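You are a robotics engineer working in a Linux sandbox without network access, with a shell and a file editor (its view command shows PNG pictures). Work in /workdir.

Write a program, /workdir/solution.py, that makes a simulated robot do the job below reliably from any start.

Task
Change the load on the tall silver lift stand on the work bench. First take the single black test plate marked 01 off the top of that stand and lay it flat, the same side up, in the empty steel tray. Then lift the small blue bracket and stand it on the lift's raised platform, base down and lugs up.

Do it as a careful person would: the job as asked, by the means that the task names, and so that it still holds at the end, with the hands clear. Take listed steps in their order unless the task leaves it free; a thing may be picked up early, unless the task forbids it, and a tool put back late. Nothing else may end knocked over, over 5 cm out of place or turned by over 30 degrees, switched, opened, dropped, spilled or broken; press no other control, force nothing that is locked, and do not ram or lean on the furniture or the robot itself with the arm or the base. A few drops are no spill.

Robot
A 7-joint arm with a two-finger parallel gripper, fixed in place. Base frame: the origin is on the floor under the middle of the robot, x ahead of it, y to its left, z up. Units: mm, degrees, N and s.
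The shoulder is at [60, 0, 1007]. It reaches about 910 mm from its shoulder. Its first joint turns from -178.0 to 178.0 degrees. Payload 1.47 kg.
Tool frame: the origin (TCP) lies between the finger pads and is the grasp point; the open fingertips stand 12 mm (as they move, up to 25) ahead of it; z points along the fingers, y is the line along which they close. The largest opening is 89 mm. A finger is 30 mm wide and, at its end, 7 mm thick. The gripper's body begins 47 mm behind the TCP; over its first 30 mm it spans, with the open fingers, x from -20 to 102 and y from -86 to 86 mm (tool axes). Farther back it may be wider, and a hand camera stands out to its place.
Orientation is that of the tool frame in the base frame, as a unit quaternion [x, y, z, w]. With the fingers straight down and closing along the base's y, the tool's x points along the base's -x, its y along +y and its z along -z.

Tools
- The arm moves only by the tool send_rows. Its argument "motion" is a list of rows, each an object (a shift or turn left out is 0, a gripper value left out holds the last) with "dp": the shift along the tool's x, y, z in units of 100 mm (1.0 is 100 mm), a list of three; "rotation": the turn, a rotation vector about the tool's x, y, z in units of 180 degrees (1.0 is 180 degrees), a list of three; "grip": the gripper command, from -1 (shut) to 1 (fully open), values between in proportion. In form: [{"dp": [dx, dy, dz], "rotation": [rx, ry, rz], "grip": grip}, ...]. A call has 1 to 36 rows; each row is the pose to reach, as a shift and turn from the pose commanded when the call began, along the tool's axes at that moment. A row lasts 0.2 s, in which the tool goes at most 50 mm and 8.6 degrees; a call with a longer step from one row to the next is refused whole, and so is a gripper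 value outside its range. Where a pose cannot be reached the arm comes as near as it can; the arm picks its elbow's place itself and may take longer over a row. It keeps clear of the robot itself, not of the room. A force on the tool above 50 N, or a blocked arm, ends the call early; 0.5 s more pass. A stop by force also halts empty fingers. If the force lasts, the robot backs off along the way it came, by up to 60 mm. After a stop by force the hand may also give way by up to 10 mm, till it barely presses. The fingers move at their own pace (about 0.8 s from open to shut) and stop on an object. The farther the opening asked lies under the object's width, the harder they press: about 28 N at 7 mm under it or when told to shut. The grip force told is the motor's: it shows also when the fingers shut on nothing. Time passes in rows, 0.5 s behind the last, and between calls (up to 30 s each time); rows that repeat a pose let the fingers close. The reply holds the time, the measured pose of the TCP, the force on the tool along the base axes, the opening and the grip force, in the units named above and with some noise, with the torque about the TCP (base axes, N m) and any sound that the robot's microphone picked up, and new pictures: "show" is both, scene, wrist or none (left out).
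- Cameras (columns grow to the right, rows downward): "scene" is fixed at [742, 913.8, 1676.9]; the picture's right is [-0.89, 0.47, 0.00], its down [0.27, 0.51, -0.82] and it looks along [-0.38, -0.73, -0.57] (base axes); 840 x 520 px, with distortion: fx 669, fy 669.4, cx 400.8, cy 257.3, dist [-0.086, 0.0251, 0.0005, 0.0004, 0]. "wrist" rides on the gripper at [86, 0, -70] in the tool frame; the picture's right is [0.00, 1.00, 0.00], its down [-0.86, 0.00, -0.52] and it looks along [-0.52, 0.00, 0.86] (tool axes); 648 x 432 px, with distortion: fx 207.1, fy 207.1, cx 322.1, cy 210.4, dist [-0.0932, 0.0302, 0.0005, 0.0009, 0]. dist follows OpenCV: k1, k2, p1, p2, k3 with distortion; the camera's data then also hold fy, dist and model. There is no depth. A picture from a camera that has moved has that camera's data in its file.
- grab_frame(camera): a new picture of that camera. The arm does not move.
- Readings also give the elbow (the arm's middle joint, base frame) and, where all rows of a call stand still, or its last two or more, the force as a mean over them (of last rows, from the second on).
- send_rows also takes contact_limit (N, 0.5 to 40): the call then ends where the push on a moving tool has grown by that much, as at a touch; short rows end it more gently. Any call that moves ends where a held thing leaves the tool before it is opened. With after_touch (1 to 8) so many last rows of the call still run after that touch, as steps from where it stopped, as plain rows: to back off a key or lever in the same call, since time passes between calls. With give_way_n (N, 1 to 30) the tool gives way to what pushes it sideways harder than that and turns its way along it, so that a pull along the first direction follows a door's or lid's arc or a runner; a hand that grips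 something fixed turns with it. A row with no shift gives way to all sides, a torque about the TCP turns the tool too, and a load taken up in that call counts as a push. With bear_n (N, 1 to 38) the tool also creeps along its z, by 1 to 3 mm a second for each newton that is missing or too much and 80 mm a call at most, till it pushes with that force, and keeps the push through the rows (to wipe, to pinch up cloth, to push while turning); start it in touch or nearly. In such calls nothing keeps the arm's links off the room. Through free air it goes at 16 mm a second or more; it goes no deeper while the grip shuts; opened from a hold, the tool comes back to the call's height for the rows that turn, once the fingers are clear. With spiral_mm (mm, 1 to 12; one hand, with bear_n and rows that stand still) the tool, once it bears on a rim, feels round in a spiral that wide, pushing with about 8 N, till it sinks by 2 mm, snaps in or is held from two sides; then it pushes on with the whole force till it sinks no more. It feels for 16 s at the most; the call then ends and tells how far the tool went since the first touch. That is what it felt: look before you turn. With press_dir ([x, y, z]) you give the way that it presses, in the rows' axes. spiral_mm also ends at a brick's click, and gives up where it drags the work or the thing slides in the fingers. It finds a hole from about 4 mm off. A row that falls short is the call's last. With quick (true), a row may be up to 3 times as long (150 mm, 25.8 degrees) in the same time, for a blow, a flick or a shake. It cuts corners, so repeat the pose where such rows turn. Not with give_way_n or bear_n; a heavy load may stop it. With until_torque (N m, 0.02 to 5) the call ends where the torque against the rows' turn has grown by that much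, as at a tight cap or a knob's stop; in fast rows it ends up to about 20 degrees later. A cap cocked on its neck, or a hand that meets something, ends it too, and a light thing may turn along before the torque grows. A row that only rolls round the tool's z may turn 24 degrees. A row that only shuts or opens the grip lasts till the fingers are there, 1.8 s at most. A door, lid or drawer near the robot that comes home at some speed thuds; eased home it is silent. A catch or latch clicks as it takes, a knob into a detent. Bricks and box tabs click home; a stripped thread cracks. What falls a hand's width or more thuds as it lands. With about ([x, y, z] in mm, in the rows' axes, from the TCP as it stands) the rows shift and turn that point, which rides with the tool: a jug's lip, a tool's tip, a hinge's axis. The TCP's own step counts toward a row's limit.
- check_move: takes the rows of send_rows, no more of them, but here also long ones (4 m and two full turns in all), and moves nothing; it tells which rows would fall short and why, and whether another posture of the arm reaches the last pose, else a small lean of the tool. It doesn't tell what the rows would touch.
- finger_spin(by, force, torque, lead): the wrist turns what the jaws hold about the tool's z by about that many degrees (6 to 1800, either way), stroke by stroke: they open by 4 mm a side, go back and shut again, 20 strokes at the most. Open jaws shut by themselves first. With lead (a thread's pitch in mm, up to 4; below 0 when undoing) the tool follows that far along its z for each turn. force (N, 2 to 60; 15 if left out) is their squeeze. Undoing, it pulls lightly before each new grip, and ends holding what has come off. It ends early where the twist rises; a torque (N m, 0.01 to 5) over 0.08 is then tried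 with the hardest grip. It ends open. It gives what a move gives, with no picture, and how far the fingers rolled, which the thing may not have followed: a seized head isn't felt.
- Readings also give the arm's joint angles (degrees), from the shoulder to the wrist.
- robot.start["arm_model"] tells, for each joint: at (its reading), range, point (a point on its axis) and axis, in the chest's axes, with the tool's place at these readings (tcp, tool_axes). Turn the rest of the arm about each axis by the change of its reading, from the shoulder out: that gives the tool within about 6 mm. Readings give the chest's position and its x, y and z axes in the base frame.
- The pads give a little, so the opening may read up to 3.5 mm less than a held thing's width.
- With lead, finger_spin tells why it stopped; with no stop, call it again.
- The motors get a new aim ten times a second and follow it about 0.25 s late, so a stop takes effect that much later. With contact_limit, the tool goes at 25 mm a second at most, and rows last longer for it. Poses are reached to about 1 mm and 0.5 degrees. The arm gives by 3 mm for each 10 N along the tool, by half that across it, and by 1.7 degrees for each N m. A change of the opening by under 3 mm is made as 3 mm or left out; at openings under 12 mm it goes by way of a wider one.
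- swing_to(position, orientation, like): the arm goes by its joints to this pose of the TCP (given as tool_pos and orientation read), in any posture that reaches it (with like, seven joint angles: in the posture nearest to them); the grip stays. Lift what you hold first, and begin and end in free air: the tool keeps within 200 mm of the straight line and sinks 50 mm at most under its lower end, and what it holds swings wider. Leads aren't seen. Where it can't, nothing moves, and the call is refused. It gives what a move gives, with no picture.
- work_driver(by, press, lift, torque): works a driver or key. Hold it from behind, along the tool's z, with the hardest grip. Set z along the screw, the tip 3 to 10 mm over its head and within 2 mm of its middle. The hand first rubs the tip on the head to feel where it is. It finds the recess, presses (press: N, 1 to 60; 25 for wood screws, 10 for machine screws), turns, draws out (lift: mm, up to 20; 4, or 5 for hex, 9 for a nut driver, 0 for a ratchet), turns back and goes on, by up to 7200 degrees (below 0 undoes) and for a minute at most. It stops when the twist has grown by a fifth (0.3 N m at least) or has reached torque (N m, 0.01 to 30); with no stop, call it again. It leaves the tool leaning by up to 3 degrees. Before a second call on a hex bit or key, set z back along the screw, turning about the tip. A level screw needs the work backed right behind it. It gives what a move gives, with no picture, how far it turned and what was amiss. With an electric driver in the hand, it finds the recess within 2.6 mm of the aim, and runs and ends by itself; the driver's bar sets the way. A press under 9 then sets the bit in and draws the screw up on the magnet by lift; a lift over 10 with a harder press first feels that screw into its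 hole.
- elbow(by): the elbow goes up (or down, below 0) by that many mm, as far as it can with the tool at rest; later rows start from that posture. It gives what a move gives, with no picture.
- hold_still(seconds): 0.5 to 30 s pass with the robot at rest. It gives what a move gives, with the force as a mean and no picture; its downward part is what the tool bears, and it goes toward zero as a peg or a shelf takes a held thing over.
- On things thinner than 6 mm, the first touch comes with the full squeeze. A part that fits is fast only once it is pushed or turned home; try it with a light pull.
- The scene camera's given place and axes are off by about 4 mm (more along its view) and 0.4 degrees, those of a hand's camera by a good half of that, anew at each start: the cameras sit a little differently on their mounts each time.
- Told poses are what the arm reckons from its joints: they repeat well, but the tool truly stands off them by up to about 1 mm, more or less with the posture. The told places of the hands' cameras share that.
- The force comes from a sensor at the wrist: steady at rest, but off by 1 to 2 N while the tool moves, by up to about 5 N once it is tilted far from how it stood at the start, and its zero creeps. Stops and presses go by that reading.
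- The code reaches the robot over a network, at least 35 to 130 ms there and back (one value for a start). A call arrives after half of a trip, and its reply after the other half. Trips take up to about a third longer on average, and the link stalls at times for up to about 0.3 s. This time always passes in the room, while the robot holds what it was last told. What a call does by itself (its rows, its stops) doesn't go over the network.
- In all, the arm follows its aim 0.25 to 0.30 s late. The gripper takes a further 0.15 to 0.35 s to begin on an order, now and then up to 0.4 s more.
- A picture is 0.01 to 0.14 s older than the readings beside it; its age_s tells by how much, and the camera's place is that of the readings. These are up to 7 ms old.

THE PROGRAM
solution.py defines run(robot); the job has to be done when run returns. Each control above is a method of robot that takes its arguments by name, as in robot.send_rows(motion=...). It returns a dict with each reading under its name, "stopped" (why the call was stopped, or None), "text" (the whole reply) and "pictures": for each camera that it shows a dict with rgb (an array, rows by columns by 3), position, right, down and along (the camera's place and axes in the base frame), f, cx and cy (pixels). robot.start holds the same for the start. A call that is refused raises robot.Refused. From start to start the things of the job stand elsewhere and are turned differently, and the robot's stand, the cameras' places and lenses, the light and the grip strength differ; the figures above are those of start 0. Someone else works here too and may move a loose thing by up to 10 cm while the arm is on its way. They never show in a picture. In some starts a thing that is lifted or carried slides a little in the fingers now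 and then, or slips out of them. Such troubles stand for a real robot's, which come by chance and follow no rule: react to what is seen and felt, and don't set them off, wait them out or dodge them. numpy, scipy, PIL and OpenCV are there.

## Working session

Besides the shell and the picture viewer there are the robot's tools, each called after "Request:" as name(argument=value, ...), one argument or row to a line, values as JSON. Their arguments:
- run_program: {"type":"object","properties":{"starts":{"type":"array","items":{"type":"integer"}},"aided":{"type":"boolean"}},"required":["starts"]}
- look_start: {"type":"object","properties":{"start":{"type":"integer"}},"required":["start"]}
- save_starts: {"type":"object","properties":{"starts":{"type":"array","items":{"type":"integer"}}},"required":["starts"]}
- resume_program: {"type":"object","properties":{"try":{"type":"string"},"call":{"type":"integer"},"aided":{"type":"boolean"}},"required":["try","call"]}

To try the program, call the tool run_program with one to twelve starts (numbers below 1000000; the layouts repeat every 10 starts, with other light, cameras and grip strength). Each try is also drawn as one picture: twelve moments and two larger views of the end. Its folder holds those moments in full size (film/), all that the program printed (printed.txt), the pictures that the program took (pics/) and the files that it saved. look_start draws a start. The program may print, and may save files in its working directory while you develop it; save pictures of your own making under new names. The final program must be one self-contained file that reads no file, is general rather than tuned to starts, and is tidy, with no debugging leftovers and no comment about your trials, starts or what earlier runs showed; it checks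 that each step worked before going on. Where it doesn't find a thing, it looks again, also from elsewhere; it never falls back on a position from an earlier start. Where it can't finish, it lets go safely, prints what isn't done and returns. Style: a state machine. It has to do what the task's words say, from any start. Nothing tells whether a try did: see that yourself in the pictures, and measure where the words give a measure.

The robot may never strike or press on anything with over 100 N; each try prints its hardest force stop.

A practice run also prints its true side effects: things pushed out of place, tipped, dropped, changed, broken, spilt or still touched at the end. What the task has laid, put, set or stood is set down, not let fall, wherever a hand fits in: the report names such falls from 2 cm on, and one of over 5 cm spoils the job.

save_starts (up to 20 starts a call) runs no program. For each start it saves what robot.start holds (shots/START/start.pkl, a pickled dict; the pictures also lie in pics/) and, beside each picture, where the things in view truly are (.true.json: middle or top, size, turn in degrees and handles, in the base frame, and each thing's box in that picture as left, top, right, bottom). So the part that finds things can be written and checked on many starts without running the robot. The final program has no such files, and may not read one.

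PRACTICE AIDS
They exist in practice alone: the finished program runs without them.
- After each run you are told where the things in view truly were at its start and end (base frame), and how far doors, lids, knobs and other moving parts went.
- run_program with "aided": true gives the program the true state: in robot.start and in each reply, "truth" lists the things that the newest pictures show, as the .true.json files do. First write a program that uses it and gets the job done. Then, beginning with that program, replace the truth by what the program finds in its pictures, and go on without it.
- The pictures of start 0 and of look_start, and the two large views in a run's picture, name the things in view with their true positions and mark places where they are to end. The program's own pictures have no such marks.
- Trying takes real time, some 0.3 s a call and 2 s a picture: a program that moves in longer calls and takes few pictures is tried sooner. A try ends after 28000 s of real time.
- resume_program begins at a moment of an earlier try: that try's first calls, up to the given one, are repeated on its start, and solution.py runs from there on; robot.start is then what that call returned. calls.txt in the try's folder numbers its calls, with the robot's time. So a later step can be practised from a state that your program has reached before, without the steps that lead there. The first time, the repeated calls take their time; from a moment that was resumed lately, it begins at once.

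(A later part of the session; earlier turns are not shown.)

```bash
cd /workdir && for s in 80 82 83 84 85 87 88 89; do echo "== $s"; grep -E '^([A-Z_]+:|FORCED| END)' runs/035_start$s/printed.txt | cut -c1-200; done; grep -v '^\s*$' runs/035_start83/printed.txt | cut -c1-230 | grep -vE '^      fit' | head -150
```

```text
== 80
PICK: the test plate left the fingers
FORCED reseat of the test plate
FORCED reseat of the blue bracket
PICK: the blue bracket is not where it was
 END {'SURVEY': 1, 'INSPECT': 5, 'PICK': 6, 'CARRY': 2, 'LOWER': 4, 'CHECK': 4, 'REVIEW': 1} todo []                                                                                                    
== 82
FORCED reseat of the test plate
FORCED reseat of the blue bracket
 END {'SURVEY': 1, 'INSPECT': 3, 'PICK': 4, 'CARRY': 2, 'LOWER': 4, 'CHECK': 4, 'REVIEW': 1} todo []                                                                                                    
== 83
FORCED reseat of the test plate
LOWER: the test plate left the fingers
PICK: the fingers did not close on the test plate
FORCED reseat of the blue bracket
 END {'SURVEY': 1, 'INSPECT': 6, 'PICK': 6, 'CARRY': 2, 'LOWER': 5, 'CHECK': 4, 'REVIEW': 1} todo []                                                                                                    
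== 84
FORCED reseat of the test plate
FORCED reseat of the blue bracket
PICK: the blue bracket is not where it was
 END {'SURVEY': 1, 'INSPECT': 4, 'PICK': 5, 'CARRY': 2, 'LOWER': 4, 'CHECK': 4, 'REVIEW': 1} todo []                                                                                                    
== 85
PICK: the test plate left the fingers
FORCED reseat of the test plate
FORCED reseat of the blue bracket
 END {'SURVEY': 1, 'INSPECT': 5, 'PICK': 6, 'CARRY': 2, 'LOWER': 5, 'CHECK': 4, 'REVIEW': 1} todo []                                                                                                    
== 87
FORCED reseat of the test plate
PICK: the test plate left the fingers
PICK: the blue bracket left the fingers
FORCED reseat of the blue bracket
 END {'SURVEY': 1, 'INSPECT': 5, 'PICK': 6, 'CARRY': 2, 'LOWER': 4, 'CHECK': 4, 'REVIEW': 1} todo []                                                                                                    
== 88
PICK: the test plate left the fingers
PICK: there is no way to grip the test plate
FORCED reseat of the test plate
PICK: the test plate left the fingers
CARRY: the blue bracket left the fingers
FORCED reseat of the blue bracket
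PICK: the blue bracket is not where it was
 END {'SURVEY': 1, 'SEARCH': 1, 'INSPECT': 11, 'PICK': 10, 'CARRY': 3, 'LOWER': 5, 'CHECK': 4, 'REVIEW': 1} todo []                                                                                     
== 89
FORCED reseat of the test plate
FORCED reseat of the blue bracket
 END {'SURVEY': 1, 'INSPECT': 3, 'PICK': 4, 'CARRY': 2, 'LOWER': 4, 'CHECK': 4, 'REVIEW': 1} todo []                                                                                                    
>> survey
    send_ n=28 t=7.2 p=[286.7, 279.4, 1369.7] F=[-0.5, 0.5, 0.4] w=88.8 J=[16, -38, 17, 95, 18, 81, -8] L=100.0 
    view 001 
    send_ n=7 t=9.5 p=[390.9, 140.7, 1370.2] F=[-0.4, 0.6, 0.0] w=88.8 J=[10, -34, 3, 95, 12, 80, -14] L=100.0 
    view 002 
<< survey cpu 4.0 the test plate [ 492.   480.3 1216. ] yaw 46.7 slope 0.0 TRUE [491.0, 478.0, 1216.0] -43.0 tilt 0 [1213.0, 1218.0]
   tray [255.1 463.  900. ] yaw 57.8 slope 0.0  TRUE [254.0, 459.0, 903.0] 58.0 tilt None None lift [ 492.   480.3 1213.5] yaw 46.7 slope 0.0
>> pick
   PLAN pick az 47 tilt 30 width 80.0 at [-2.7  0.   6.3] cost 1.33 J [37. -9. 10. 89.  1. 70.  1.]
    send_ n=11 t=21.4 p=[403.9, 388.2, 1263.8] F=[-0.4, 0.4, 0.4] w=88.8 J=[16, -11, 28, 89, 6, 70, -2] L=100.0 
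    send_ n=2 t=22.5 p=[404.3, 387.8, 1263.4] F=[-0.4, 0.3, 0.4] w=86.1 J=[16, -11, 28, 89, 6, 70, -2] L=100.0 
    view 003 
<< refit_load cpu 0.2 the test plate [ 490.7  478.3 1216. ] yaw 46.4 slope 0.0 TRUE [491.0, 478.0, 1216.0] -43.0 tilt 0 [1213.0, 1218.0]
    send_ n=8 t=25.0 p=[489.0, 476.2, 1254.2] F=[-0.2, 0.5, 0.2] w=86.1 J=[26, 20, 33, 58, -15, 76, 8] L=100.0 
    view 004 
<< refit_load cpu 0.2 the test plate [ 490.1  478.5 1215.8] yaw 47.0 slope 0.0 TRUE [491.0, 478.0, 1216.0] -43.0 tilt 0 [1213.0, 1218.0]
    send_ n=4 t=26.6 p=[487.9, 476.4, 1241.2] F=[-0.2, 0.5, 0.3] w=86.1 J=[25, 18, 33, 62, -14, 73, 8] L=100.0 
    send_ n=10 t=29.2 p=[488.6, 476.4, 1222.3] F=[-0.7, 0.1, 0.1] w=86.1 J=[23, 16, 33, 69, -12, 67, 7] L=100.0 
    send_ n=2 t=31.4 p=[488.3, 476.5, 1222.3] F=[-0.3, 0.3, 2.6] w=80.0 J=[22, 16, 33, 70, -12, 67, 7] L=99.6 
    send_ n=7 t=33.4 p=[488.0, 477.6, 1253.5] F=[-0.4, 0.1, -0.3] w=80.0 J=[26, 20, 33, 58, -15, 76, 8] L=99.6 
    send_ n=8 t=35.6 p=[403.8, 384.0, 1264.3] F=[-0.2, 0.1, -0.7] w=80.0 J=[15, -11, 28, 90, 7, 70, -4] L=99.6 
<< pick cpu 5.6 the test plate [ 490.1  478.5 1215.8] yaw 47.0 slope 0.0 TRUE [406.0, 386.0, 1256.0] -43.0 tilt 2 [1251.0, 1260.0]
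>> carry
   PLAN place final True [253.7 460.6 924.4] az 58 tilt 30 cost 0.26 J [ 49. -19.  18. 125.   1.  43.   9.]
    send_ n=13 t=39.2 p=[253.6, 460.9, 989.0] F=[-0.6, 0.4, -0.4] w=80.0 J=[23, -17, 45, 138, 15, 25, 0] L=99.6 
    send_ n=7 t=41.3 p=[253.6, 460.1, 954.6] F=[-0.6, 0.4, -0.4] w=80.0 J=[20, -14, 49, 141, 10, 18, 4] L=99.6 
    view 005 held [255.  462.4 945.5] yaw 57.6 slope 2.5 change [[1.8, -0.0, -2.1], [0.0, -2.5, -0.0]] TRUE [255.0, 462.0, 946.0] -32.0 tilt 3 [941.0, 950.0]
   tray [253.4 458.8 900. ] yaw 57.8 slope 0.0  TRUE [254.0, 459.0, 903.0] 58.0 tilt None None lift [ 490.1  478.5 1213.3] yaw 47.0 slope 0.0
    send_ n=1 t=42.3 p=[252.1, 457.4, 954.6] F=[-0.3, 0.4, -0.4] w=80.0 J=[20, -13, 48, 140, 11, 22, 3] L=99.6 
<< carry cpu 0.6 the test plate [ 490.1  478.5 1215.8] yaw 47.0 slope 0.0 TRUE [254.0, 459.0, 946.0] -32.0 tilt 0 [943.0, 949.0]
>> lower
    send_ n=8 t=44.5 p=[252.5, 456.8, 933.2] F=[-0.2, 0.1, -0.5] w=80.0 J=[18, -10, 50, 142, 8, 18, 5] L=99.6 
    send_ n=18 t=47.4 p=[252.4, 457.2, 925.2] F=[-0.3, 0.7, 1.2] w=80.0 J=[16, -9, 53, 142, 5, 16, 8] L=99.6 stopped in row 12: the force on the tool changed b
    send_ n=1 t=48.3 p=[252.1, 456.8, 927.8] F=[-0.3, 0.5, -0.2] w=80.0 J=[17, -10, 52, 142, 6, 17, 8] L=99.6 
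    send_ n=12 t=49.9 p=[252.6, 457.2, 925.2] F=[-0.5, 0.4, 0.3] w=80.0 J=[16, -9, 53, 142, 5, 16, 9] L=99.6 stopped in row 5: the force on the tool changed by
    send_ n=2 t=51.3 p=[252.2, 456.4, 925.3] F=[-0.2, 0.3, -0.1] w=86.1 J=[16, -10, 52, 142, 5, 16, 8] L=99.6 
<< lower cpu 0.0 the test plate [253.4 458.8 905.5] yaw 57.8 slope 0.0 TRUE [254.0, 458.0, 906.0] -32.0 tilt 0 [904.0, 909.0]
>> check
    send_ n=13 t=54.5 p=[253.3, 457.7, 988.9] F=[-0.2, 0.2, 0.0] w=86.1 J=[23, -17, 44, 137, 14, 28, 0] L=99.6 
    view 006 
   tray [253.6 459.8 900. ] yaw 57.7 slope 0.0  TRUE [254.0, 459.0, 903.0] 58.0 tilt None None lift [ 490.1  478.5 1213.3] yaw 47.0 slope 0.0
FORCED reseat of the test plate
<< check cpu 0.2 the test plate [253.  458.2 905.5] yaw 57.8 slope 0.0 TRUE [254.0, 458.0, 906.0] -32.0 tilt 0 [904.0, 909.0]
>> inspect
    send_ n=3 t=56.3 p=[234.9, 416.8, 1008.6] F=[-0.1, 0.2, 0.2] w=86.1 J=[39, -29, 29, 148, 30, 24, -22] L=99.6 
    send_ n=2 t=57.3 p=[234.9, 416.9, 1008.8] F=[0.0, 0.2, 0.2] w=88.8 J=[39, -29, 29, 148, 30, 24, -22] L=99.6 
    view 007 
    send_ n=7 t=59.8 p=[261.8, 479.4, 1015.8] F=[-0.3, 0.1, -0.3] w=88.8 J=[29, 11, 42, 98, -8, 74, 6] L=99.6 
    view 008 
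   tray [254.  460.4 900. ] yaw 57.7 slope 0.0  TRUE [254.0, 459.0, 903.0] 58.0 tilt None None lift [ 490.1  478.5 1213.3] yaw 47.0 slope 0.0
<< inspect cpu 1.5 the test plate [253.3 458.7 905.5] yaw 57.7 slope 0.0 TRUE [254.0, 458.0, 906.0] -32.0 tilt 0 [904.0, 909.0]
>> pick
   PLAN pick az 148 tilt 0 width 80.0 at [ 0.   0.  13.3] cost 4.09 J [ 65.   4.   2.  90.  -0.  86. -80.]
    send_ n=16 t=66.0 p=[253.8, 458.5, 984.1] F=[-0.2, 0.2, -0.1] w=88.8 J=[21, 7, 49, 108, -6, 67, -76] L=99.6 
    send_ n=2 t=67.6 p=[253.8, 458.5, 984.1] F=[-0.4, 0.3, 0.0] w=86.1 J=[21, 7, 49, 108, -6, 67, -76] L=99.6 
    view 009 
<< refit_load cpu 0.1 the test plate [253.3 459.3 905.5] yaw 57.5 slope 0.0 TRUE [254.0, 458.0, 906.0] -32.0 tilt 0 [904.0, 909.0]
    send_ n=7 t=69.8 p=[252.4, 459.0, 957.9] F=[-0.2, -0.1, -0.1] w=86.1 J=[21, 8, 49, 112, -7, 63, -75] L=99.6 
    send_ n=20 t=74.4 p=[253.8, 459.3, 918.1] F=[0.0, 0.2, 0.0] w=86.1 J=[22, 12, 48, 115, -11, 58, -73] L=99.6 
    send_ n=2 t=76.4 p=[253.9, 460.4, 920.2] F=[-0.6, -0.8, 3.5] w=80.0 J=[22, 12, 48, 115, -11, 58, -73] L=99.6 
    send_ n=8 t=78.6 p=[253.8, 459.5, 946.1] F=[-0.1, 0.2, -0.3] w=80.0 J=[22, 10, 48, 112, -9, 62, -74] L=99.6 
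<< pick cpu 1.7 the test plate [253.3 459.3 905.5] yaw 57.5 slope 0.0 TRUE [255.0, 459.0, 933.0] -33.0 tilt 0 [930.0, 936.0]
>> lower
    send_ n=6 t=80.4 p=[253.8, 460.5, 929.9] F=[-0.1, -0.2, -0.2] w=69.2 J=[22, 11, 48, 114, -10, 59, -74] L=99.6 stopped in row 6: the held thing left the tool; th
<< lower cpu 0.0 the test plate [253.3 459.3 905.5] yaw 57.5 slope 0.0 TRUE [252.0, 455.0, 906.0] -32.0 tilt 0 [904.0, 909.0]
LOWER: the test plate left the fingers
>> inspect
    send_ n=4 t=82.1 p=[253.7, 459.2, 983.8] F=[-0.5, 0.1, -0.3] w=0.0 J=[21, 7, 48, 108, -6, 67, -76] L=99.6 
    send_ n=17 t=86.2 p=[235.5, 418.3, 1003.8] F=[-0.5, 0.0, 0.2] w=0.0 J=[22, -34, 45, 146, 48, 30, -35] L=99.6 
    send_ n=2 t=88.1 p=[235.0, 418.7, 1003.5] F=[-0.3, 0.3, 0.4] w=88.8 J=[22, -34, 45, 146, 48, 30, -35] L=99.6 
    view 010 
    send_ n=7 t=91.5 p=[261.1, 480.1, 1100.1] F=[0.0, -0.3, -0.1] w=88.8 J=[10, 21, 72, 83, -20, 90, 13] L=99.6 
    send_ n=4 t=93.7 p=[261.8, 480.5, 1010.0] F=[0.0, -0.3, 0.0] w=88.8 J=[6, 21, 72, 99, -21, 75, 15] L=99.6 
    view 011 
   tray [254.  460.4 900. ] yaw 57.7 slope 0.0  TRUE [254.0, 459.0, 903.0] 58.0 tilt None None lift [ 490.1  478.5 1213.3] yaw 47.0 slope 0.0
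<< inspect cpu 1.5 the test plate [267.9 482.5 905.5] yaw 58.0 slope 0.0 TRUE [268.0, 482.0, 906.0] -32.0 tilt 0 [904.0, 909.0]
>> pick
   PLAN pick az 58 tilt 0 width 80.0 at [ 0.   0.  13.3] cost 4.02 J [66. 10.  1. 83. -0. 87.  9.]
    send_ n=2 t=97.2 p=[268.6, 482.6, 984.2] F=[0.0, 0.2, 0.1] w=88.8 J=[9, 22, 68, 101, -22, 72, 24] L=99.6 
    send_ n=2 t=98.2 p=[268.7, 482.7, 984.2] F=[-0.2, 0.4, -0.2] w=86.1 J=[9, 22, 68, 101, -22, 72, 24] L=99.6 
    view 012 
<< refit_load cpu 0.1 the test plate [267.7 481.9 905.5] yaw 58.1 slope 0.0 TRUE [268.0, 482.0, 906.0] -32.0 tilt 0 [904.0, 909.0]
    send_ n=1 t=99.2 p=[267.6, 482.4, 984.1] F=[-0.2, 0.0, 0.0] w=86.1 J=[8, 22, 68, 101, -21, 72, 24] L=99.6 
    send_ n=7 t=101.2 p=[268.0, 481.9, 957.4] F=[-0.3, 0.1, -0.3] w=86.1 J=[9, 23, 66, 104, -23, 68, 25] L=99.6 
    send_ n=20 t=105.8 p=[268.2, 481.4, 918.8] F=[-0.2, 0.0, -0.1] w=86.1 J=[11, 26, 63, 108, -26, 63, 26] L=99.6 
    send_ n=2 t=107.7 p=[268.5, 484.3, 928.8] F=[-0.2, 0.3, 0.0] w=0.0 J=[11, 25, 64, 106, -25, 64, 26] L=99.6 stopped in row 1: the force on the tool passed its
    send_ n=2 t=109.7 p=[268.5, 484.3, 929.0] F=[-0.3, 0.0, -0.1] w=85.5 J=[11, 25, 64, 106, -25, 64, 26] L=99.6 
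<< pick cpu 1.8 the test plate [267.7 481.9 905.5] yaw 58.1 slope 0.0 TRUE [234.0, 432.0, 906.0] -32.0 tilt 0 [904.0, 909.0]
PICK: the fingers did not close on the test plate
>> inspect
    send_ n=4 t=111.4 p=[267.4, 481.9, 984.5] F=[0.1, 0.4, -0.3] w=85.5 J=[9, 21, 66, 101, -20, 71, 23] L=99.6 
    send_ n=8 t=113.9 p=[249.5, 440.9, 1008.6] F=[-0.1, 0.8, -0.1] w=85.5 J=[18, -28, 48, 142, 44, 28, -32] L=99.6 
    send_ n=2 t=115.5 p=[250.0, 440.4, 1007.8] F=[-0.2, 0.6, 0.0] w=88.4 J=[18, -28, 48, 142, 44, 27, -32] L=99.6 
    view 013 
    send_ n=7 t=118.0 p=[276.9, 503.4, 1016.0] F=[-0.2, 0.3, -0.4] w=88.4 J=[15, 26, 65, 90, -24, 79, 16] L=99.6 
    view 014 
   tray [253.9 460.1 900. ] yaw 57.6 slope 0.0  TRUE [254.0, 459.0, 903.0] 58.0 tilt None None lift [ 490.1  478.5 1213.3] yaw 47.0 slope 0.0
<< inspect cpu 1.6 the test plate [233.1 432.  905.5] yaw 58.1 slope 0.0 TRUE [234.0, 432.0, 906.0] -32.0 tilt 0 [904.0, 909.0]
>> inspect
    send_ n=7 t=121.4 p=[216.0, 390.1, 1008.5] F=[-0.3, 0.5, -0.6] w=88.4 J=[24, -43, 42, 151, 52, 37, -37] L=99.6 
    view 015 
    send_ n=7 t=124.1 p=[240.7, 453.4, 1101.7] F=[-0.3, 0.0, -0.4] w=88.4 J=[-2, 8, 76, 92, -8, 86, 6] L=99.6 
    send_ n=4 t=125.5 p=[240.2, 453.9, 1014.7] F=[-0.3, 0.3, 0.0] w=88.4 J=[-2, 8, 74, 106, -8, 72, 6] L=99.6 
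    view 016 
   tray [254.4 460.5 900. ] yaw 57.7 slope 0.0  TRUE [254.0, 459.0, 903.0] 58.0 tilt None None lift [ 490.1  478.5 1213.3] yaw 47.0 slope 0.0
<< inspect cpu 1.6 the test plate [233.5 432.6 905.5] yaw 58.1 slope 0.0 TRUE [234.0, 432.0, 906.0] -32.0 tilt 0 [904.0, 909.0]
>> pick
   PLAN pick az 148 tilt 0 width 80.0 at [ 0.   0.  13.3] cost 4.09 J [ 68.  -2.  -0.  97.   0.  85. -80.]
    send_ n=16 t=131.4 p=[234.0, 432.3, 983.7] F=[-0.3, 0.0, -0.1] w=88.4 J=[-8, -5, 74, 116, 6, 66, -84] L=99.6 
    send_ n=2 t=132.9 p=[234.0, 432.3, 983.8] F=[-0.4, -0.1, -0.2] w=85.5 J=[-8, -5, 74, 116, 6, 66, -84] L=99.6 
    view 017 
<< refit_load cpu 0.1 the test plate [233.4 433.  905.5] yaw 58.0 slope 0.0 TRUE [234.0, 432.0, 906.0] -32.0 tilt 0 [904.0, 909.0]
    send_ n=7 t=135.1 p=[232.8, 432.7, 957.8] F=[-0.4, 0.2, -0.1] w=85.5 J=[-8, -1, 76, 119, 1, 61, -81] L=99.6 
    send_ n=20 t=139.7 p=[234.0, 433.1, 918.6] F=[-0.2, 0.2, 0.0] w=85.5 J=[-3, 8, 73, 122, -10, 56, -72] L=99.6 
    send_ n=2 t=142.0 p=[234.4, 433.5, 920.1] F=[-0.6, -0.5, 2.8] w=80.0 J=[-3, 8, 73, 122, -10, 56, -72] L=99.6 
    send_ n=8 t=144.2 p=[233.7, 432.8, 946.4] F=[-0.2, -0.3, -0.5] w=80.0 J=[-7, 3, 76, 120, -3, 60, -77] L=99.6 
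<< pick cpu 1.2 the test plate [233.4 433.  905.5] yaw 58.0 slope 0.0 TRUE [234.0, 433.0, 933.0] -32.0 tilt 0 [930.0, 935.0]
>> lower
    send_ n=6 t=146.0 p=[234.6, 434.0, 929.5] F=[-0.4, -0.2, -0.7] w=80.0 J=[-4, 7, 74, 121, -8, 58, -74] L=99.6 
    send_ n=18 t=149.0 p=[234.6, 433.7, 920.2] F=[-0.3, 0.0, 0.4] w=80.0 J=[-3, 8, 73, 122, -10, 56, -72] L=99.6 stopped in row 12: the force on the tool changed b
    send_ n=1 t=149.8 p=[234.6, 433.7, 923.1] F=[-0.5, 0.3, -0.7] w=80.0 J=[-3, 8, 74, 122, -10, 57, -73] L=99.6 
    send_ n=12 t=151.4 p=[234.7, 433.8, 920.2] F=[-0.5, 0.1, 0.1] w=80.0 J=[-3, 8, 73, 122, -10, 56, -72] L=99.6 stopped in row 5: the force on the tool changed by
    send_ n=2 t=152.8 p=[234.7, 433.8, 920.1] F=[-0.3, -0.2, -0.2] w=86.1 J=[-3, 8, 73, 122, -10, 56, -72] L=99.6 
<< lower cpu 0.0 the test plate [233.4 433.  905.5] yaw 58.0 slope 0.0 TRUE [235.0, 434.0, 906.0] -32.0 tilt 0 [904.0, 909.0]
>> check
    send_ n=13 t=156.1 p=[233.9, 433.1, 984.2] F=[-0.4, 0.0, -0.3] w=86.1 J=[-7, -4, 74, 115, 4, 66, -83] L=99.6 
    view 018 
   tray [254.2 461.  900. ] yaw 57.4 slope 0.0  TRUE [254.0, 460.0, 903.0] 58.0 tilt None None lift [ 490.1  478.5 1213.3] yaw 47.0 slope 0.0
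<< check cpu 0.1 the test plate [234.6 434.9 905.5] yaw 57.8 slope 0.0 TRUE [235.0, 434.0, 906.0] -32.0 tilt 0 [904.0, 909.0]
>> inspect
    send_ n=24 t=161.9 p=[360.3, 170.2, 1018.4] F=[-0.1, 0.2, 0.5] w=86.1 J=[-3, -61, 29, 161, 44, 46, -32] L=99.6 
    send_ n=2 t=162.9 p=[360.7, 171.1, 1018.4] F=[-0.2, 0.1, 0.5] w=88.8 J=[-3, -61, 29, 161, 44, 46, -32] L=99.6 
    view 019 
    send_ n=7 t=165.3 p=[421.2, 203.7, 1027.8] F=[-0.4, -0.1, 0.2] w=88.8 J=[-25, -19, 47, 120, 15, 74, -12] L=99.6 
    view 020 
      match_bracket 0.93 [393.7 180.9 900. ] yaw 41.6 slope 0.0
<< inspect cpu 1.4 the blue bracket [393.7 180.9 900. ] yaw 41.6 slope 0.0 TRUE [394.0, 180.0, 919.0] 42.0 tilt 0 [900.0, 938.0]
>> pick
   PLAN pick az 42 tilt 35 width 28 at [-6.2  0.  31.8] cost 1.83 J [  8. -47.  11. 146.  28.  51. -36.]
    send_ n=8 t=172.1 p=[389.1, 176.9, 997.2] F=[-0.2, 0.0, 0.3] w=88.8 J=[-1, -47, 25, 159, 49, 40, -52] L=99.6 
    send_ n=2 t=173.7 p=[389.1, 176.9, 996.9] F=[-0.1, 0.2, 0.2] w=44.5 J=[-1, -47, 25, 159, 49, 40, -52] L=99.6 
    view 021 
<< refit_load cpu 0.1 the blue bracket [393.5 180.9 900. ] yaw 41.6 slope 0.0 TRUE [394.0, 180.0, 919.0] 42.0 tilt 0 [900.0, 938.0]
    send_ n=7 t=175.9 p=[388.6, 177.4, 971.0] F=[-0.1, 0.2, 0.2] w=44.5 J=[1, -44, 26, 162, 53, 34, -54] L=99.6 
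    send_ n=20 t=180.5 p=[389.3, 176.9, 931.5] F=[-0.7, 0.3, 0.3] w=44.5 J=[3, -38, 28, 164, 61, 26, -61] L=99.6 
    send_ n=2 t=182.9 p=[389.3, 176.8, 931.4] F=[-0.6, 0.4, 0.4] w=27.9 J=[3, -38, 28, 164, 61, 26, -61] L=99.6 
    send_ n=13 t=186.1 p=[388.2, 176.4, 996.8] F=[-0.6, -0.1, -1.1] w=27.9 J=[-1, -47, 25, 159, 49, 40, -52] L=99.6 
    view 022 held [392.5 180.2 965.3] yaw 41.5 slope 0.8 change [[0.5, -0.0, 0.2], [0.0, -0.5, 0.0]] TRUE [393.0, 180.0, 984.0] 42.0 tilt 0 [965.0, 1004.0]
<< pick cpu 3.9 the blue bracket [393.5 180.9 900. ] yaw 41.6 slope 0.0 TRUE [393.0, 180.0, 984.0] 42.0 tilt 0 [965.0, 1004.0]
>> carry
```

View /workdir/runs/035_start83/film.png

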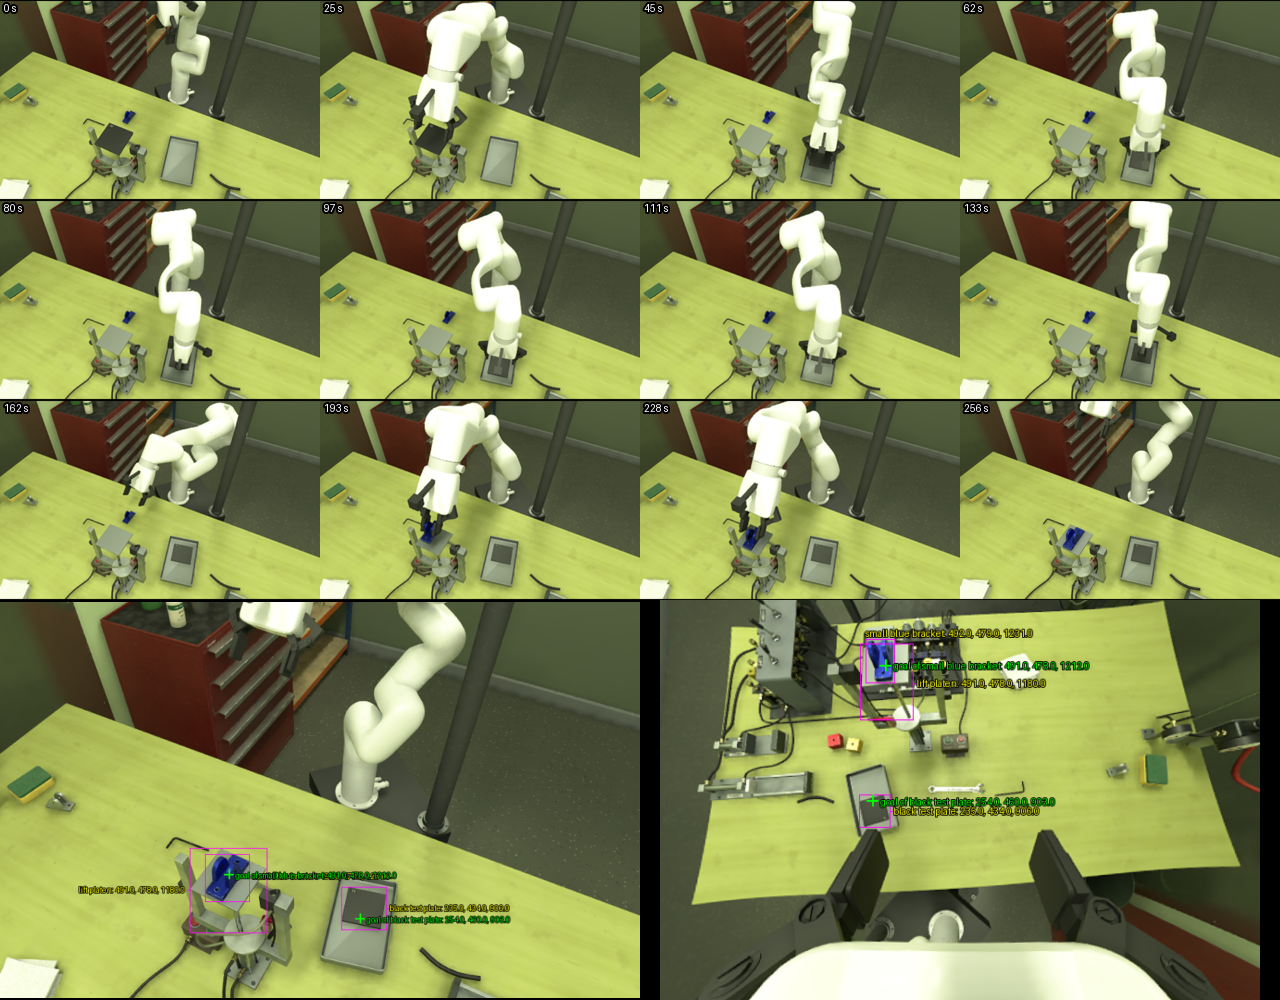

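```bash
cd /workdir && for s in 80 84 88; do echo "== $s"; grep -v '^\s*$' runs/035_start$s/printed.txt | cut -c1-200 | grep -B14 -A10 'is not where it was'; done; echo; grep -v '^\s*$' runs/035_start88/printed.txt | cut -c1-200 | grep -E '^(<<|[A-Z]+:| END)|PLAN' | head -40; cat dev/dbg.py
```

```text
== 80
      match_bracket 0.77 [ 588.5  507.1 1244.2] yaw -134.6 slope 134.5
<< inspect cpu 1.6 the blue bracket [ 588.5  507.1 1244.2] yaw -134.6 slope 134.5 TRUE [597.0, 515.0, 1232.0] -135.0 tilt 0 [1213.0, 1251.0]
>> pick
   PLAN pick az 45 tilt 45 width 28 at [-0.   0.   3.2] cost 4.86 J [43. -2.  0. 88.  2. 49. -3.]
    send_ n=7 t=177.4 p=[501.4, 420.1, 1283.1] F=[0.1, 1.4, 0.7] w=88.8 J=[48, -2, -4, 87, 2, 49, -3] L=99.8 
    send_ n=2 t=179.8 p=[500.3, 420.5, 1283.2] F=[0.0, 1.3, 0.8] w=44.0 J=[48, -2, -4, 87, 2, 49, -3] L=99.8 
    view 024 
      fit refit_load warmth support 0.90 seen 1.00 moved [1.1 0.8]
<< refit_load cpu 0.1 the blue bracket [ 587.7  506.4 1244.2] yaw -135.4 slope 134.5 TRUE [597.0, 515.0, 1232.0] -135.0 tilt 0 [1213.0, 1251.0]
    send_ n=8 t=182.1 p=[589.5, 508.3, 1274.2] F=[0.1, 1.7, 0.4] w=44.0 J=[46, 30, -4, 47, 4, 58, -2] L=99.8 
    view 025 
      fit refit_load warmth support 0.55 seen 1.00 moved [2.3 1. ]
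<< refit_load cpu 0.1 the blue bracket [ 587.7  506.4 1244.2] yaw -135.4 slope 134.5 TRUE [597.0, 515.0, 1232.0] -135.0 tilt 0 [1213.0, 1251.0]
<< pick cpu 1.1 the blue bracket [ 587.7  506.4 1244.2] yaw -135.4 slope 134.5 TRUE [597.0, 515.0, 1232.0] -135.0 tilt 0 [1213.0, 1251.0]
PICK: the blue bracket is not where it was
>> inspect
    send_ n=8 t=184.7 p=[502.1, 421.0, 1283.9] F=[0.2, 1.3, 0.9] w=44.0 J=[47, -2, -3, 88, 2, 48, -3] L=99.8 
    send_ n=3 t=186.0 p=[537.6, 457.3, 1332.4] F=[0.2, 1.6, 0.7] w=44.0 J=[46, 11, -3, 67, 1, 52, 0] L=99.8 
    send_ n=2 t=187.6 p=[537.6, 457.7, 1332.8] F=[0.0, 1.6, 0.7] w=88.8 J=[46, 10, -3, 67, 1, 52, 0] L=99.8 
    view 026 
    send_ n=6 t=190.0 p=[513.2, 434.1, 1285.7] F=[0.5, 2.2, 1.1] w=88.8 J=[43, -6, 0, 116, -4, -11, 4] L=99.8 
    view 027 
      match_bracket 0.90 [ 596.4  515.6 1213.6] yaw 44.6 slope 0.0
<< inspect cpu 1.6 the blue bracket [ 596.4  515.6 1213.6] yaw 44.6 slope 0.0 TRUE [597.0, 515.0, 1232.0] -135.0 tilt 0 [1213.0, 1251.0]
>> pick
== 84
      match_bracket 0.75 [ 554.   470.7 1244.2] yaw -135.4 slope 134.5
<< inspect cpu 1.6 the blue bracket [ 554.   470.7 1244.2] yaw -135.4 slope 134.5 TRUE [562.0, 479.0, 1232.0] 45.0 tilt 0 [1213.0, 1251.0]
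>> pick
   PLAN pick az 45 tilt 45 width 28 at [-0.   0.   3.2] cost 4.49 J [ 43. -11.   0.  98.   2.  48.  -2.]
    send_ n=7 t=181.4 p=[467.0, 384.3, 1283.7] F=[2.0, 1.9, -0.5] w=88.4 J=[17, -13, 22, 98, 10, 48, -8] L=99.8 
    send_ n=2 t=183.3 p=[466.8, 384.3, 1284.4] F=[2.2, 1.7, -0.7] w=44.4 J=[17, -13, 22, 98, 10, 48, -8] L=99.8 
    view 020 
      fit refit_load warmth support 0.80 seen 1.00 moved [0.8 0. ]
<< refit_load cpu 0.1 the blue bracket [ 553.7  470.  1244.2] yaw -135.4 slope 134.5 TRUE [562.0, 479.0, 1232.0] 45.0 tilt 0 [1213.0, 1251.0]
    send_ n=8 t=185.8 p=[555.3, 471.8, 1273.0] F=[1.9, 1.8, -0.7] w=44.4 J=[22, 16, 27, 70, -10, 51, 4] L=99.8 
    view 021 
      fit refit_load warmth support 0.53 seen 1.00 moved [1.9 0.2]
<< refit_load cpu 0.1 the blue bracket [ 553.7  470.  1244.2] yaw -135.4 slope 134.5 TRUE [562.0, 479.0, 1232.0] 45.0 tilt 0 [1213.0, 1251.0]
<< pick cpu 1.1 the blue bracket [ 553.7  470.  1244.2] yaw -135.4 slope 134.5 TRUE [562.0, 479.0, 1232.0] 45.0 tilt 0 [1213.0, 1251.0]
PICK: the blue bracket is not where it was
>> inspect
    send_ n=8 t=188.7 p=[467.6, 383.3, 1284.7] F=[2.1, 2.1, -0.6] w=44.4 J=[16, -13, 23, 98, 10, 49, -8] L=99.8 
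    send_ n=3 t=190.1 p=[502.4, 422.9, 1332.3] F=[2.0, 2.3, -0.9] w=44.4 J=[16, -1, 27, 81, 1, 50, -1] L=99.8 
    send_ n=2 t=192.0 p=[502.7, 422.8, 1332.5] F=[2.1, 1.9, -0.8] w=88.7 J=[16, -1, 27, 81, 1, 50, -1] L=99.8 
    view 022 
    send_ n=6 t=194.7 p=[477.6, 398.6, 1285.0] F=[3.5, 2.8, -0.5] w=88.7 J=[47, -15, 3, 124, 32, -11, -30] L=99.8 
    view 023 
      fit refit_tray yellow support 1.00 seen 0.80 moved [1.2 0.2]
   tray [405.1 449.7 900. ] yaw 122.8 slope 0.0  TRUE [406.0, 450.0, 903.0] 123.0 tilt None None lift [ 562.   478.9 1213.6] yaw 45.0 slope 0.0
      match_bracket 0.90 [ 561.9  478.8 1213.6] yaw 45.1 slope 0.0
== 88
<< inspect cpu 1.8 the blue bracket [ 590.   507.2 1244.8] yaw -135.4 slope 134.5 TRUE [598.0, 516.0, 1232.0] 45.0 tilt 0 [1213.0, 1251.0]
>> pick
   PLAN pick az 45 tilt 55 width 28 at [ 4.3  0.  -1.4] cost 4.58 J [ 43.  -8.  -0. 101.   2.  31.  -3.]
    send_ n=5 t=373.9 p=[499.0, 416.0, 1284.9] F=[-0.2, 0.1, 0.2] w=88.8 J=[58, -8, -13, 101, -2, 31, 0] L=99.8 
    send_ n=2 t=375.7 p=[498.9, 416.0, 1285.4] F=[-0.2, -0.1, 0.2] w=44.0 J=[58, -8, -13, 101, -2, 31, 0] L=99.8 
    view 043 
      fit refit_load warmth support 0.78 seen 1.00 moved [1.9 0.7]
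<< refit_load cpu 0.1 the blue bracket [ 588.5  506.  1244.8] yaw -134.7 slope 134.5 TRUE [598.0, 516.0, 1232.0] 45.0 tilt 0 [1213.0, 1251.0]
    send_ n=8 t=378.2 p=[586.6, 502.9, 1274.3] F=[-0.3, -0.1, 0.2] w=44.0 J=[53, 18, -13, 71, 10, 35, -8] L=99.8 
    send_ n=1 t=379.1 p=[584.8, 502.9, 1274.6] F=[-0.2, -0.1, 0.2] w=44.0 J=[54, 18, -13, 71, 9, 36, -6] L=99.8 
    view 044 
      fit refit_load warmth support 0.62 seen 1.00 moved [3.1 1.3]
<< refit_load cpu 0.1 the blue bracket [ 588.5  506.  1244.8] yaw -134.7 slope 134.5 TRUE [598.0, 516.0, 1232.0] 45.0 tilt 0 [1213.0, 1251.0]
<< pick cpu 1.2 the blue bracket [ 588.5  506.  1244.8] yaw -134.7 slope 134.5 TRUE [598.0, 516.0, 1232.0] 45.0 tilt 0 [1213.0, 1251.0]
PICK: the blue bracket is not where it was
>> inspect
    send_ n=8 t=381.9 p=[498.9, 416.2, 1284.5] F=[0.0, 0.3, 0.2] w=44.0 J=[56, -8, -12, 101, -1, 31, -1] L=99.8 
    send_ n=3 t=383.6 p=[538.6, 458.1, 1334.4] F=[-0.4, -0.3, 0.6] w=44.0 J=[54, 11, -13, 67, 5, 52, -2] L=99.8 
    send_ n=2 t=385.2 p=[538.7, 458.1, 1334.2] F=[-0.2, -0.1, 0.2] w=88.8 J=[54, 11, -13, 67, 5, 52, -2] L=99.8 
    view 045 
    send_ n=6 t=387.9 p=[513.0, 434.8, 1286.4] F=[-0.2, -0.3, 0.3] w=88.8 J=[43, -6, -2, 116, -14, -10, 14] L=99.8 
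    view 046 
      match_bracket 0.90 [ 598.2  515.3 1214.2] yaw 45.0 slope 0.0
<< inspect cpu 1.7 the blue bracket [ 598.2  515.3 1214.2] yaw 45.0 slope 0.0 TRUE [598.0, 516.0, 1232.0] 45.0 tilt 0 [1213.0, 1251.0]
>> pick

<< survey cpu 4.0 the test plate [ 597.7  513.6 1216.8] yaw 45.8 slope 0.0 TRUE [597.0, 514.0, 1216.0] -43.0 tilt 0 [1213.0, 1218.0]
   PLAN pick az 46 tilt 45 width 80.0 at [-0.3  0.   7. ] cost 1.82 J [43. -1.  0. 89.  3. 47. -4.]
<< refit_load cpu 0.1 the test plate [ 597.1  512.3 1216.8] yaw 45.6 slope 0.0 TRUE [597.0, 514.0, 1216.0] -43.0 tilt 0 [1213.0, 1218.0]
<< refit_load cpu 0.2 the test plate [ 597.2  513.1 1215.3] yaw 47.0 slope 0.0 TRUE [597.0, 514.0, 1216.0] -43.0 tilt 0 [1213.0, 1218.0]
<< pick cpu 5.2 the test plate [ 597.2  513.1 1215.3] yaw 47.0 slope 0.0 TRUE [566.0, 436.0, 912.0] -11.0 tilt 6 [904.0, 920.0]
PICK: the test plate left the fingers
<< inspect cpu 2.0 the test plate [566.8 435.4 906. ] yaw 79.3 slope 6.2 TRUE [566.0, 436.0, 907.0] -11.0 tilt 6 [900.0, 914.0]
<< inspect cpu 1.9 the test plate [565.8 435.2 904.8] yaw 79.0 slope 7.4 TRUE [566.0, 436.0, 907.0] -11.0 tilt 6 [900.0, 914.0]
<< pick cpu 1.2 the test plate [565.8 435.2 904.8] yaw 79.0 slope 7.4 TRUE [566.0, 436.0, 907.0] -11.0 tilt 6 [900.0, 914.0]
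PICK: there is no way to grip the test plate
<< search cpu 3.3 the test plate [565.8 435.2 904.8] yaw 79.0 slope 7.4 TRUE [566.0, 436.0, 907.0] -11.0 tilt 6 [900.0, 914.0]
<< inspect cpu 2.2 the test plate [566.8 435.3 904.8] yaw 79.6 slope 7.2 TRUE [566.0, 436.0, 907.0] -11.0 tilt 6 [900.0, 914.0]
   PLAN pick az 80 tilt 52 width 80.0 at [-18.3   0.   19.4] cost 7.75 J [  16.   24.   -5.   79. -124.  -65.   93.]
<< refit_load cpu 0.1 the test plate [566.1 434.7 904.8] yaw 79.4 slope 7.2 TRUE [566.0, 436.0, 907.0] -11.0 tilt 6 [900.0, 914.0]
<< pick cpu 0.8 the test plate [566.1 434.7 904.8] yaw 79.4 slope 7.2 TRUE [565.0, 436.0, 969.0] -10.0 tilt 2 [965.0, 973.0]
   PLAN place final True [185.6 426.8 925. ] az -10 tilt 51 cost 0.77 J [ 96.  -2.   2. 109. -48.  93. 114.]
<< carry cpu 0.4 the test plate [566.1 434.7 904.8] yaw 79.4 slope 7.2 TRUE [205.0, 423.0, 934.0] -100.0 tilt 5 [927.0, 940.0]
<< lower cpu 0.0 the test plate [203.8 422.1 905.5] yaw -9.7 slope 0.0 TRUE [204.0, 423.0, 906.0] -100.0 tilt 0 [904.0, 909.0]
<< check cpu 0.1 the test plate [203.9 423.8 905.5] yaw -10.1 slope 0.0 TRUE [204.0, 423.0, 906.0] -100.0 tilt 0 [904.0, 909.0]
<< inspect cpu 1.6 the test plate [204.9 422.7 905.5] yaw 79.9 slope 0.0 TRUE [204.0, 423.0, 906.0] -100.0 tilt 0 [904.0, 909.0]
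   PLAN pick az 80 tilt 0 width 80.0 at [ 0.   0.  13.3] cost 3.73 J [ 71.  -6.  -0. 102.   0.  84.  -9.]
<< refit_load cpu 0.1 the test plate [205.  422.7 905.5] yaw 79.8 slope 0.0 TRUE [204.0, 423.0, 906.0] -100.0 tilt 0 [904.0, 909.0]
<< pick cpu 0.6 the test plate [205.  422.7 905.5] yaw 79.8 slope 0.0 TRUE [204.0, 422.0, 906.0] -101.0 tilt 0 [904.0, 909.0]
PICK: the test plate left the fingers
<< inspect cpu 1.3 the test plate [205.5 422.2 905.5] yaw 79.5 slope 0.0 TRUE [204.0, 422.0, 906.0] -101.0 tilt 0 [904.0, 909.0]
   PLAN pick az 79 tilt 0 width 80.0 at [ 0.   0.  13.3] cost 4.17 J [ 66.  -6.   4. 102.   0.  84.  -9.]
<< refit_load cpu 0.1 the test plate [204.8 422.3 905.5] yaw 79.5 slope 0.0 TRUE [204.0, 422.0, 906.0] -101.0 tilt 0 [904.0, 909.0]
<< pick cpu 0.5 the test plate [204.8 422.3 905.5] yaw 79.5 slope 0.0 TRUE [204.0, 422.0, 932.0] -101.0 tilt 0 [930.0, 935.0]
<< lower cpu 0.0 the test plate [204.8 422.3 905.5] yaw 79.5 slope 0.0 TRUE [205.0, 423.0, 906.0] -101.0 tilt 0 [904.0, 909.0]
<< check cpu 0.1 the test plate [205.6 423.2 905.5] yaw 79.4 slope 0.0 TRUE [205.0, 423.0, 906.0] -101.0 tilt 0 [904.0, 909.0]
<< inspect cpu 1.2 the blue bracket [321.6 270.8 900. ] yaw 146.8 slope 0.0 TRUE [321.0, 270.0, 919.0] -34.0 tilt 0 [900.0, 938.0]
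   PLAN pick az -33 tilt 50 width 28 at [ 8.2 -0.  29.9] cost 1.83 J [ 71. -16.   4. 122. -46.  93. 114.]
<< refit_load cpu 0.1 the blue bracket [320.9 271.5 900. ] yaw 146.4 slope 0.0 TRUE [321.0, 270.0, 919.0] -34.0 tilt 0 [900.0, 938.0]
<< pick cpu 4.1 the blue bracket [320.9 271.5 900. ] yaw 146.4 slope 0.0 TRUE [323.0, 270.0, 955.0] -34.0 tilt 0 [936.0, 974.0]
<< lower cpu 0.0 the blue bracket [320.9 271.5 900. ] yaw 146.4 slope 0.0 TRUE [320.0, 272.0, 919.0] -34.0 tilt 0 [900.0, 938.0]
<< inspect cpu 1.2 the blue bracket [320.1 273.  900. ] yaw 146.1 slope 0.0 TRUE [320.0, 272.0, 919.0] -34.0 tilt 0 [900.0, 938.0]
   PLAN pick az -34 tilt 50 width 28 at [ 8.2 -0.  29.9] cost 2.11 J [ 72. -16.   4. 122. -45.  94. 115.]
<< refit_load cpu 0.1 the blue bracket [319.6 273.4 900. ] yaw 146.0 slope 0.0 TRUE [320.0, 272.0, 919.0] -34.0 tilt 0 [900.0, 938.0]
<< pick cpu 4.1 the blue bracket [319.6 273.4 900. ] yaw 146.0 slope 0.0 TRUE [320.0, 273.0, 985.0] -34.0 tilt 0 [966.0, 1004.0]
   PLAN place final True [ 591.6  507.8 1244.2] az 47 tilt 50 cost 0.81 J [42. -4.  0. 93.  6. 42. -7.]


# ================================================================ DEV ONLY
import time as _time, traceback as _tb
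np.set_printoptions(precision=1, suppress=True, linewidth=170)
TRUTH = {}; LAST = {'n': 0, 'state': []}
import pickle as _pk
def _platen():
    return (TRUTH.get('lift platen') or {}).get('now')
_look = Rig.look
def _new_look(rig):
    g0 = rig.grip; v = _look(rig); LAST['n'] += 1; job = LAST['job']
    print(f"    view {LAST['n']:03d}", '' if not rig.held else f"held {_desc(rig.held_pose)} change {np.round(difference(g0.tool, rig.grip.tool), 1).tolist()}" + _tr('black test plate' if rig.held is job.plate else 'small blue bracket'))
    _pk.dump(dict(pic=LAST['pic'], tool=rig.pose, opening=rig.opening, held=rig.held and rig.held.name, held_pose=rig.held and rig.held_pose, grip0=g0 and g0.tool,
                  offsets=list(rig.offsets), truth=dict(TRUTH), state=list(LAST['state']), lift=rig.room.lift, tray=rig.room.tray,
                  plate=job.plate.pose, bracket=job.bracket.pose), open(f"v_{LAST['n']:03d}.pkl", 'wb'))
    return v
Rig.look = _new_look
class _Spy:
    def __init__(s, robot):
        s.r = robot; s.start = robot.start; s.Refused = robot.Refused; s.note(robot.start)
    def note(s, rep):
        for t in rep.get('truth') or []: TRUTH[t['name']] = t
        return rep
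    def __getattr__(s, name):
        def f(**k):
            try: rep = s.note(getattr(s.r, name)(**k))
            except s.Refused as e: print('    REFUSED', name, e); raise
            if name == 'check_move':
                if 'every row' not in rep['text']: print('    check:', rep['text'][:150])
            elif name == 'grab_frame': LAST['pic'] = rep['pictures'][k['camera']]; LAST['camera'] = k['camera']
            else: print(f"    {name[:5]} n={len(k.get('motion', []))} t={rep['time_s']} p={rep['tool_pos']} F={rep['wrist_force']} w={rep['opening']} J={np.round(rep['joint angles']).astype(int).tolist()} L={_platen()} {(rep['stopped'] or '')[:50]}")
            return rep
        return f
def _desc(T): return f"{T[:3,3]} yaw {heading(T[:3,0]):.1f} slope {slope(T):.1f}"
def _tr(n):
    t = TRUTH.get(n); return '' if not t else f" TRUE {t.get('centre', t.get('top'))} {t.get('yaw')} tilt {t.get('tilt')} {t.get('foot_top_z')}"
def _wrap(name):
    old = getattr(Job, name)
    def new(self, *a):
        t0 = _time.process_time(); name.startswith('refit') or print(f'>> {name}'); LAST['state'].append(name)
        try: return old(self, *a)
        finally:
            LAST['state'].pop()
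            l = self.to_do[0] if self.to_do else self.bracket
            if name in ('check', 'inspect') and l is self.bracket and l.pose is None: l = self.plate
            if l.pose is not None and name not in ('refit_tray', 'refit_platform'): print(f'<< {name} cpu {_time.process_time()-t0:.1f} {l.name} {_desc(l.pose)}' + _tr('black test plate' if l is self.plate else 'small blue bracket'))
            if name in ('survey', 'refit_platform', 'refit_tray', 'find_tray') and self.room.tray is not None and self.room.lift is not None: print('   tray', _desc(self.room.tray), _tr('parts tray'), 'lift', _desc(self.room.lift))
    setattr(Job, name, new)
for _n in 'survey search inspect pick slide carry lower check review give_up find_tray refit_load refit_platform refit_tray'.split(): _wrap(_n)
_pp = plan_pick
def plan_pick(rig, load):
    w = _pp(rig, load); z = w.tool[:3, 2]
    print(f'   PLAN pick az {heading(w.tool[:3,0]+z):.0f} tilt {np.degrees(np.arctan2(w.tool[2,0], -z[2])):.0f} width {w.grip.width} at {w.grip.tool[:3,3]} cost {w.cost:.2f} J {w.joints.round()}'); return w
_pl = plan_place
def plan_place(rig, load, aside):
    w = _pl(rig, load, aside); f = w.final; z = w.tool[:3, 2]
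    print(f'   PLAN place final {f} {w.tool[:3,3]} az {heading(w.tool[:3,0]+z):.0f} tilt {np.degrees(np.arctan2(w.tool[2,0], -z[2])):.0f} cost {w.cost:.2f} J {w.joints.round()}'); return w
_fo = fit_outline
def fit_outline(shape, pose, views, cue, freedom, reach=8.0):
    import sys
    f = _fo(shape, pose, views, cue, freedom, reach); who = sys._getframe(1).f_code.co_name
    if who not in ('mount_offset', '<listcomp>', 'match_bracket', 'find_rectangle'): print(f'      fit {who} {cue} support {f.support:.2f} seen {f.seen:.2f} moved {np.round(distance(pose, f.pose), 1)}')
    return f
_mb = match_bracket
def match_bracket(views, spot, z):
    r = _mb(views, spot, z); print(f'      match_bracket {r[0]:.2f} {_desc(r[1])}'); return r
def run(robot):
    job = LAST['job'] = Job(_Spy(robot))
    try: job.run()
    finally: print('\n' * 60, 'END', {k.name: v for k, v in job.tries.items() if v}, 'todo', [l.name for l in job.to_do], ' ' * 3000)
```

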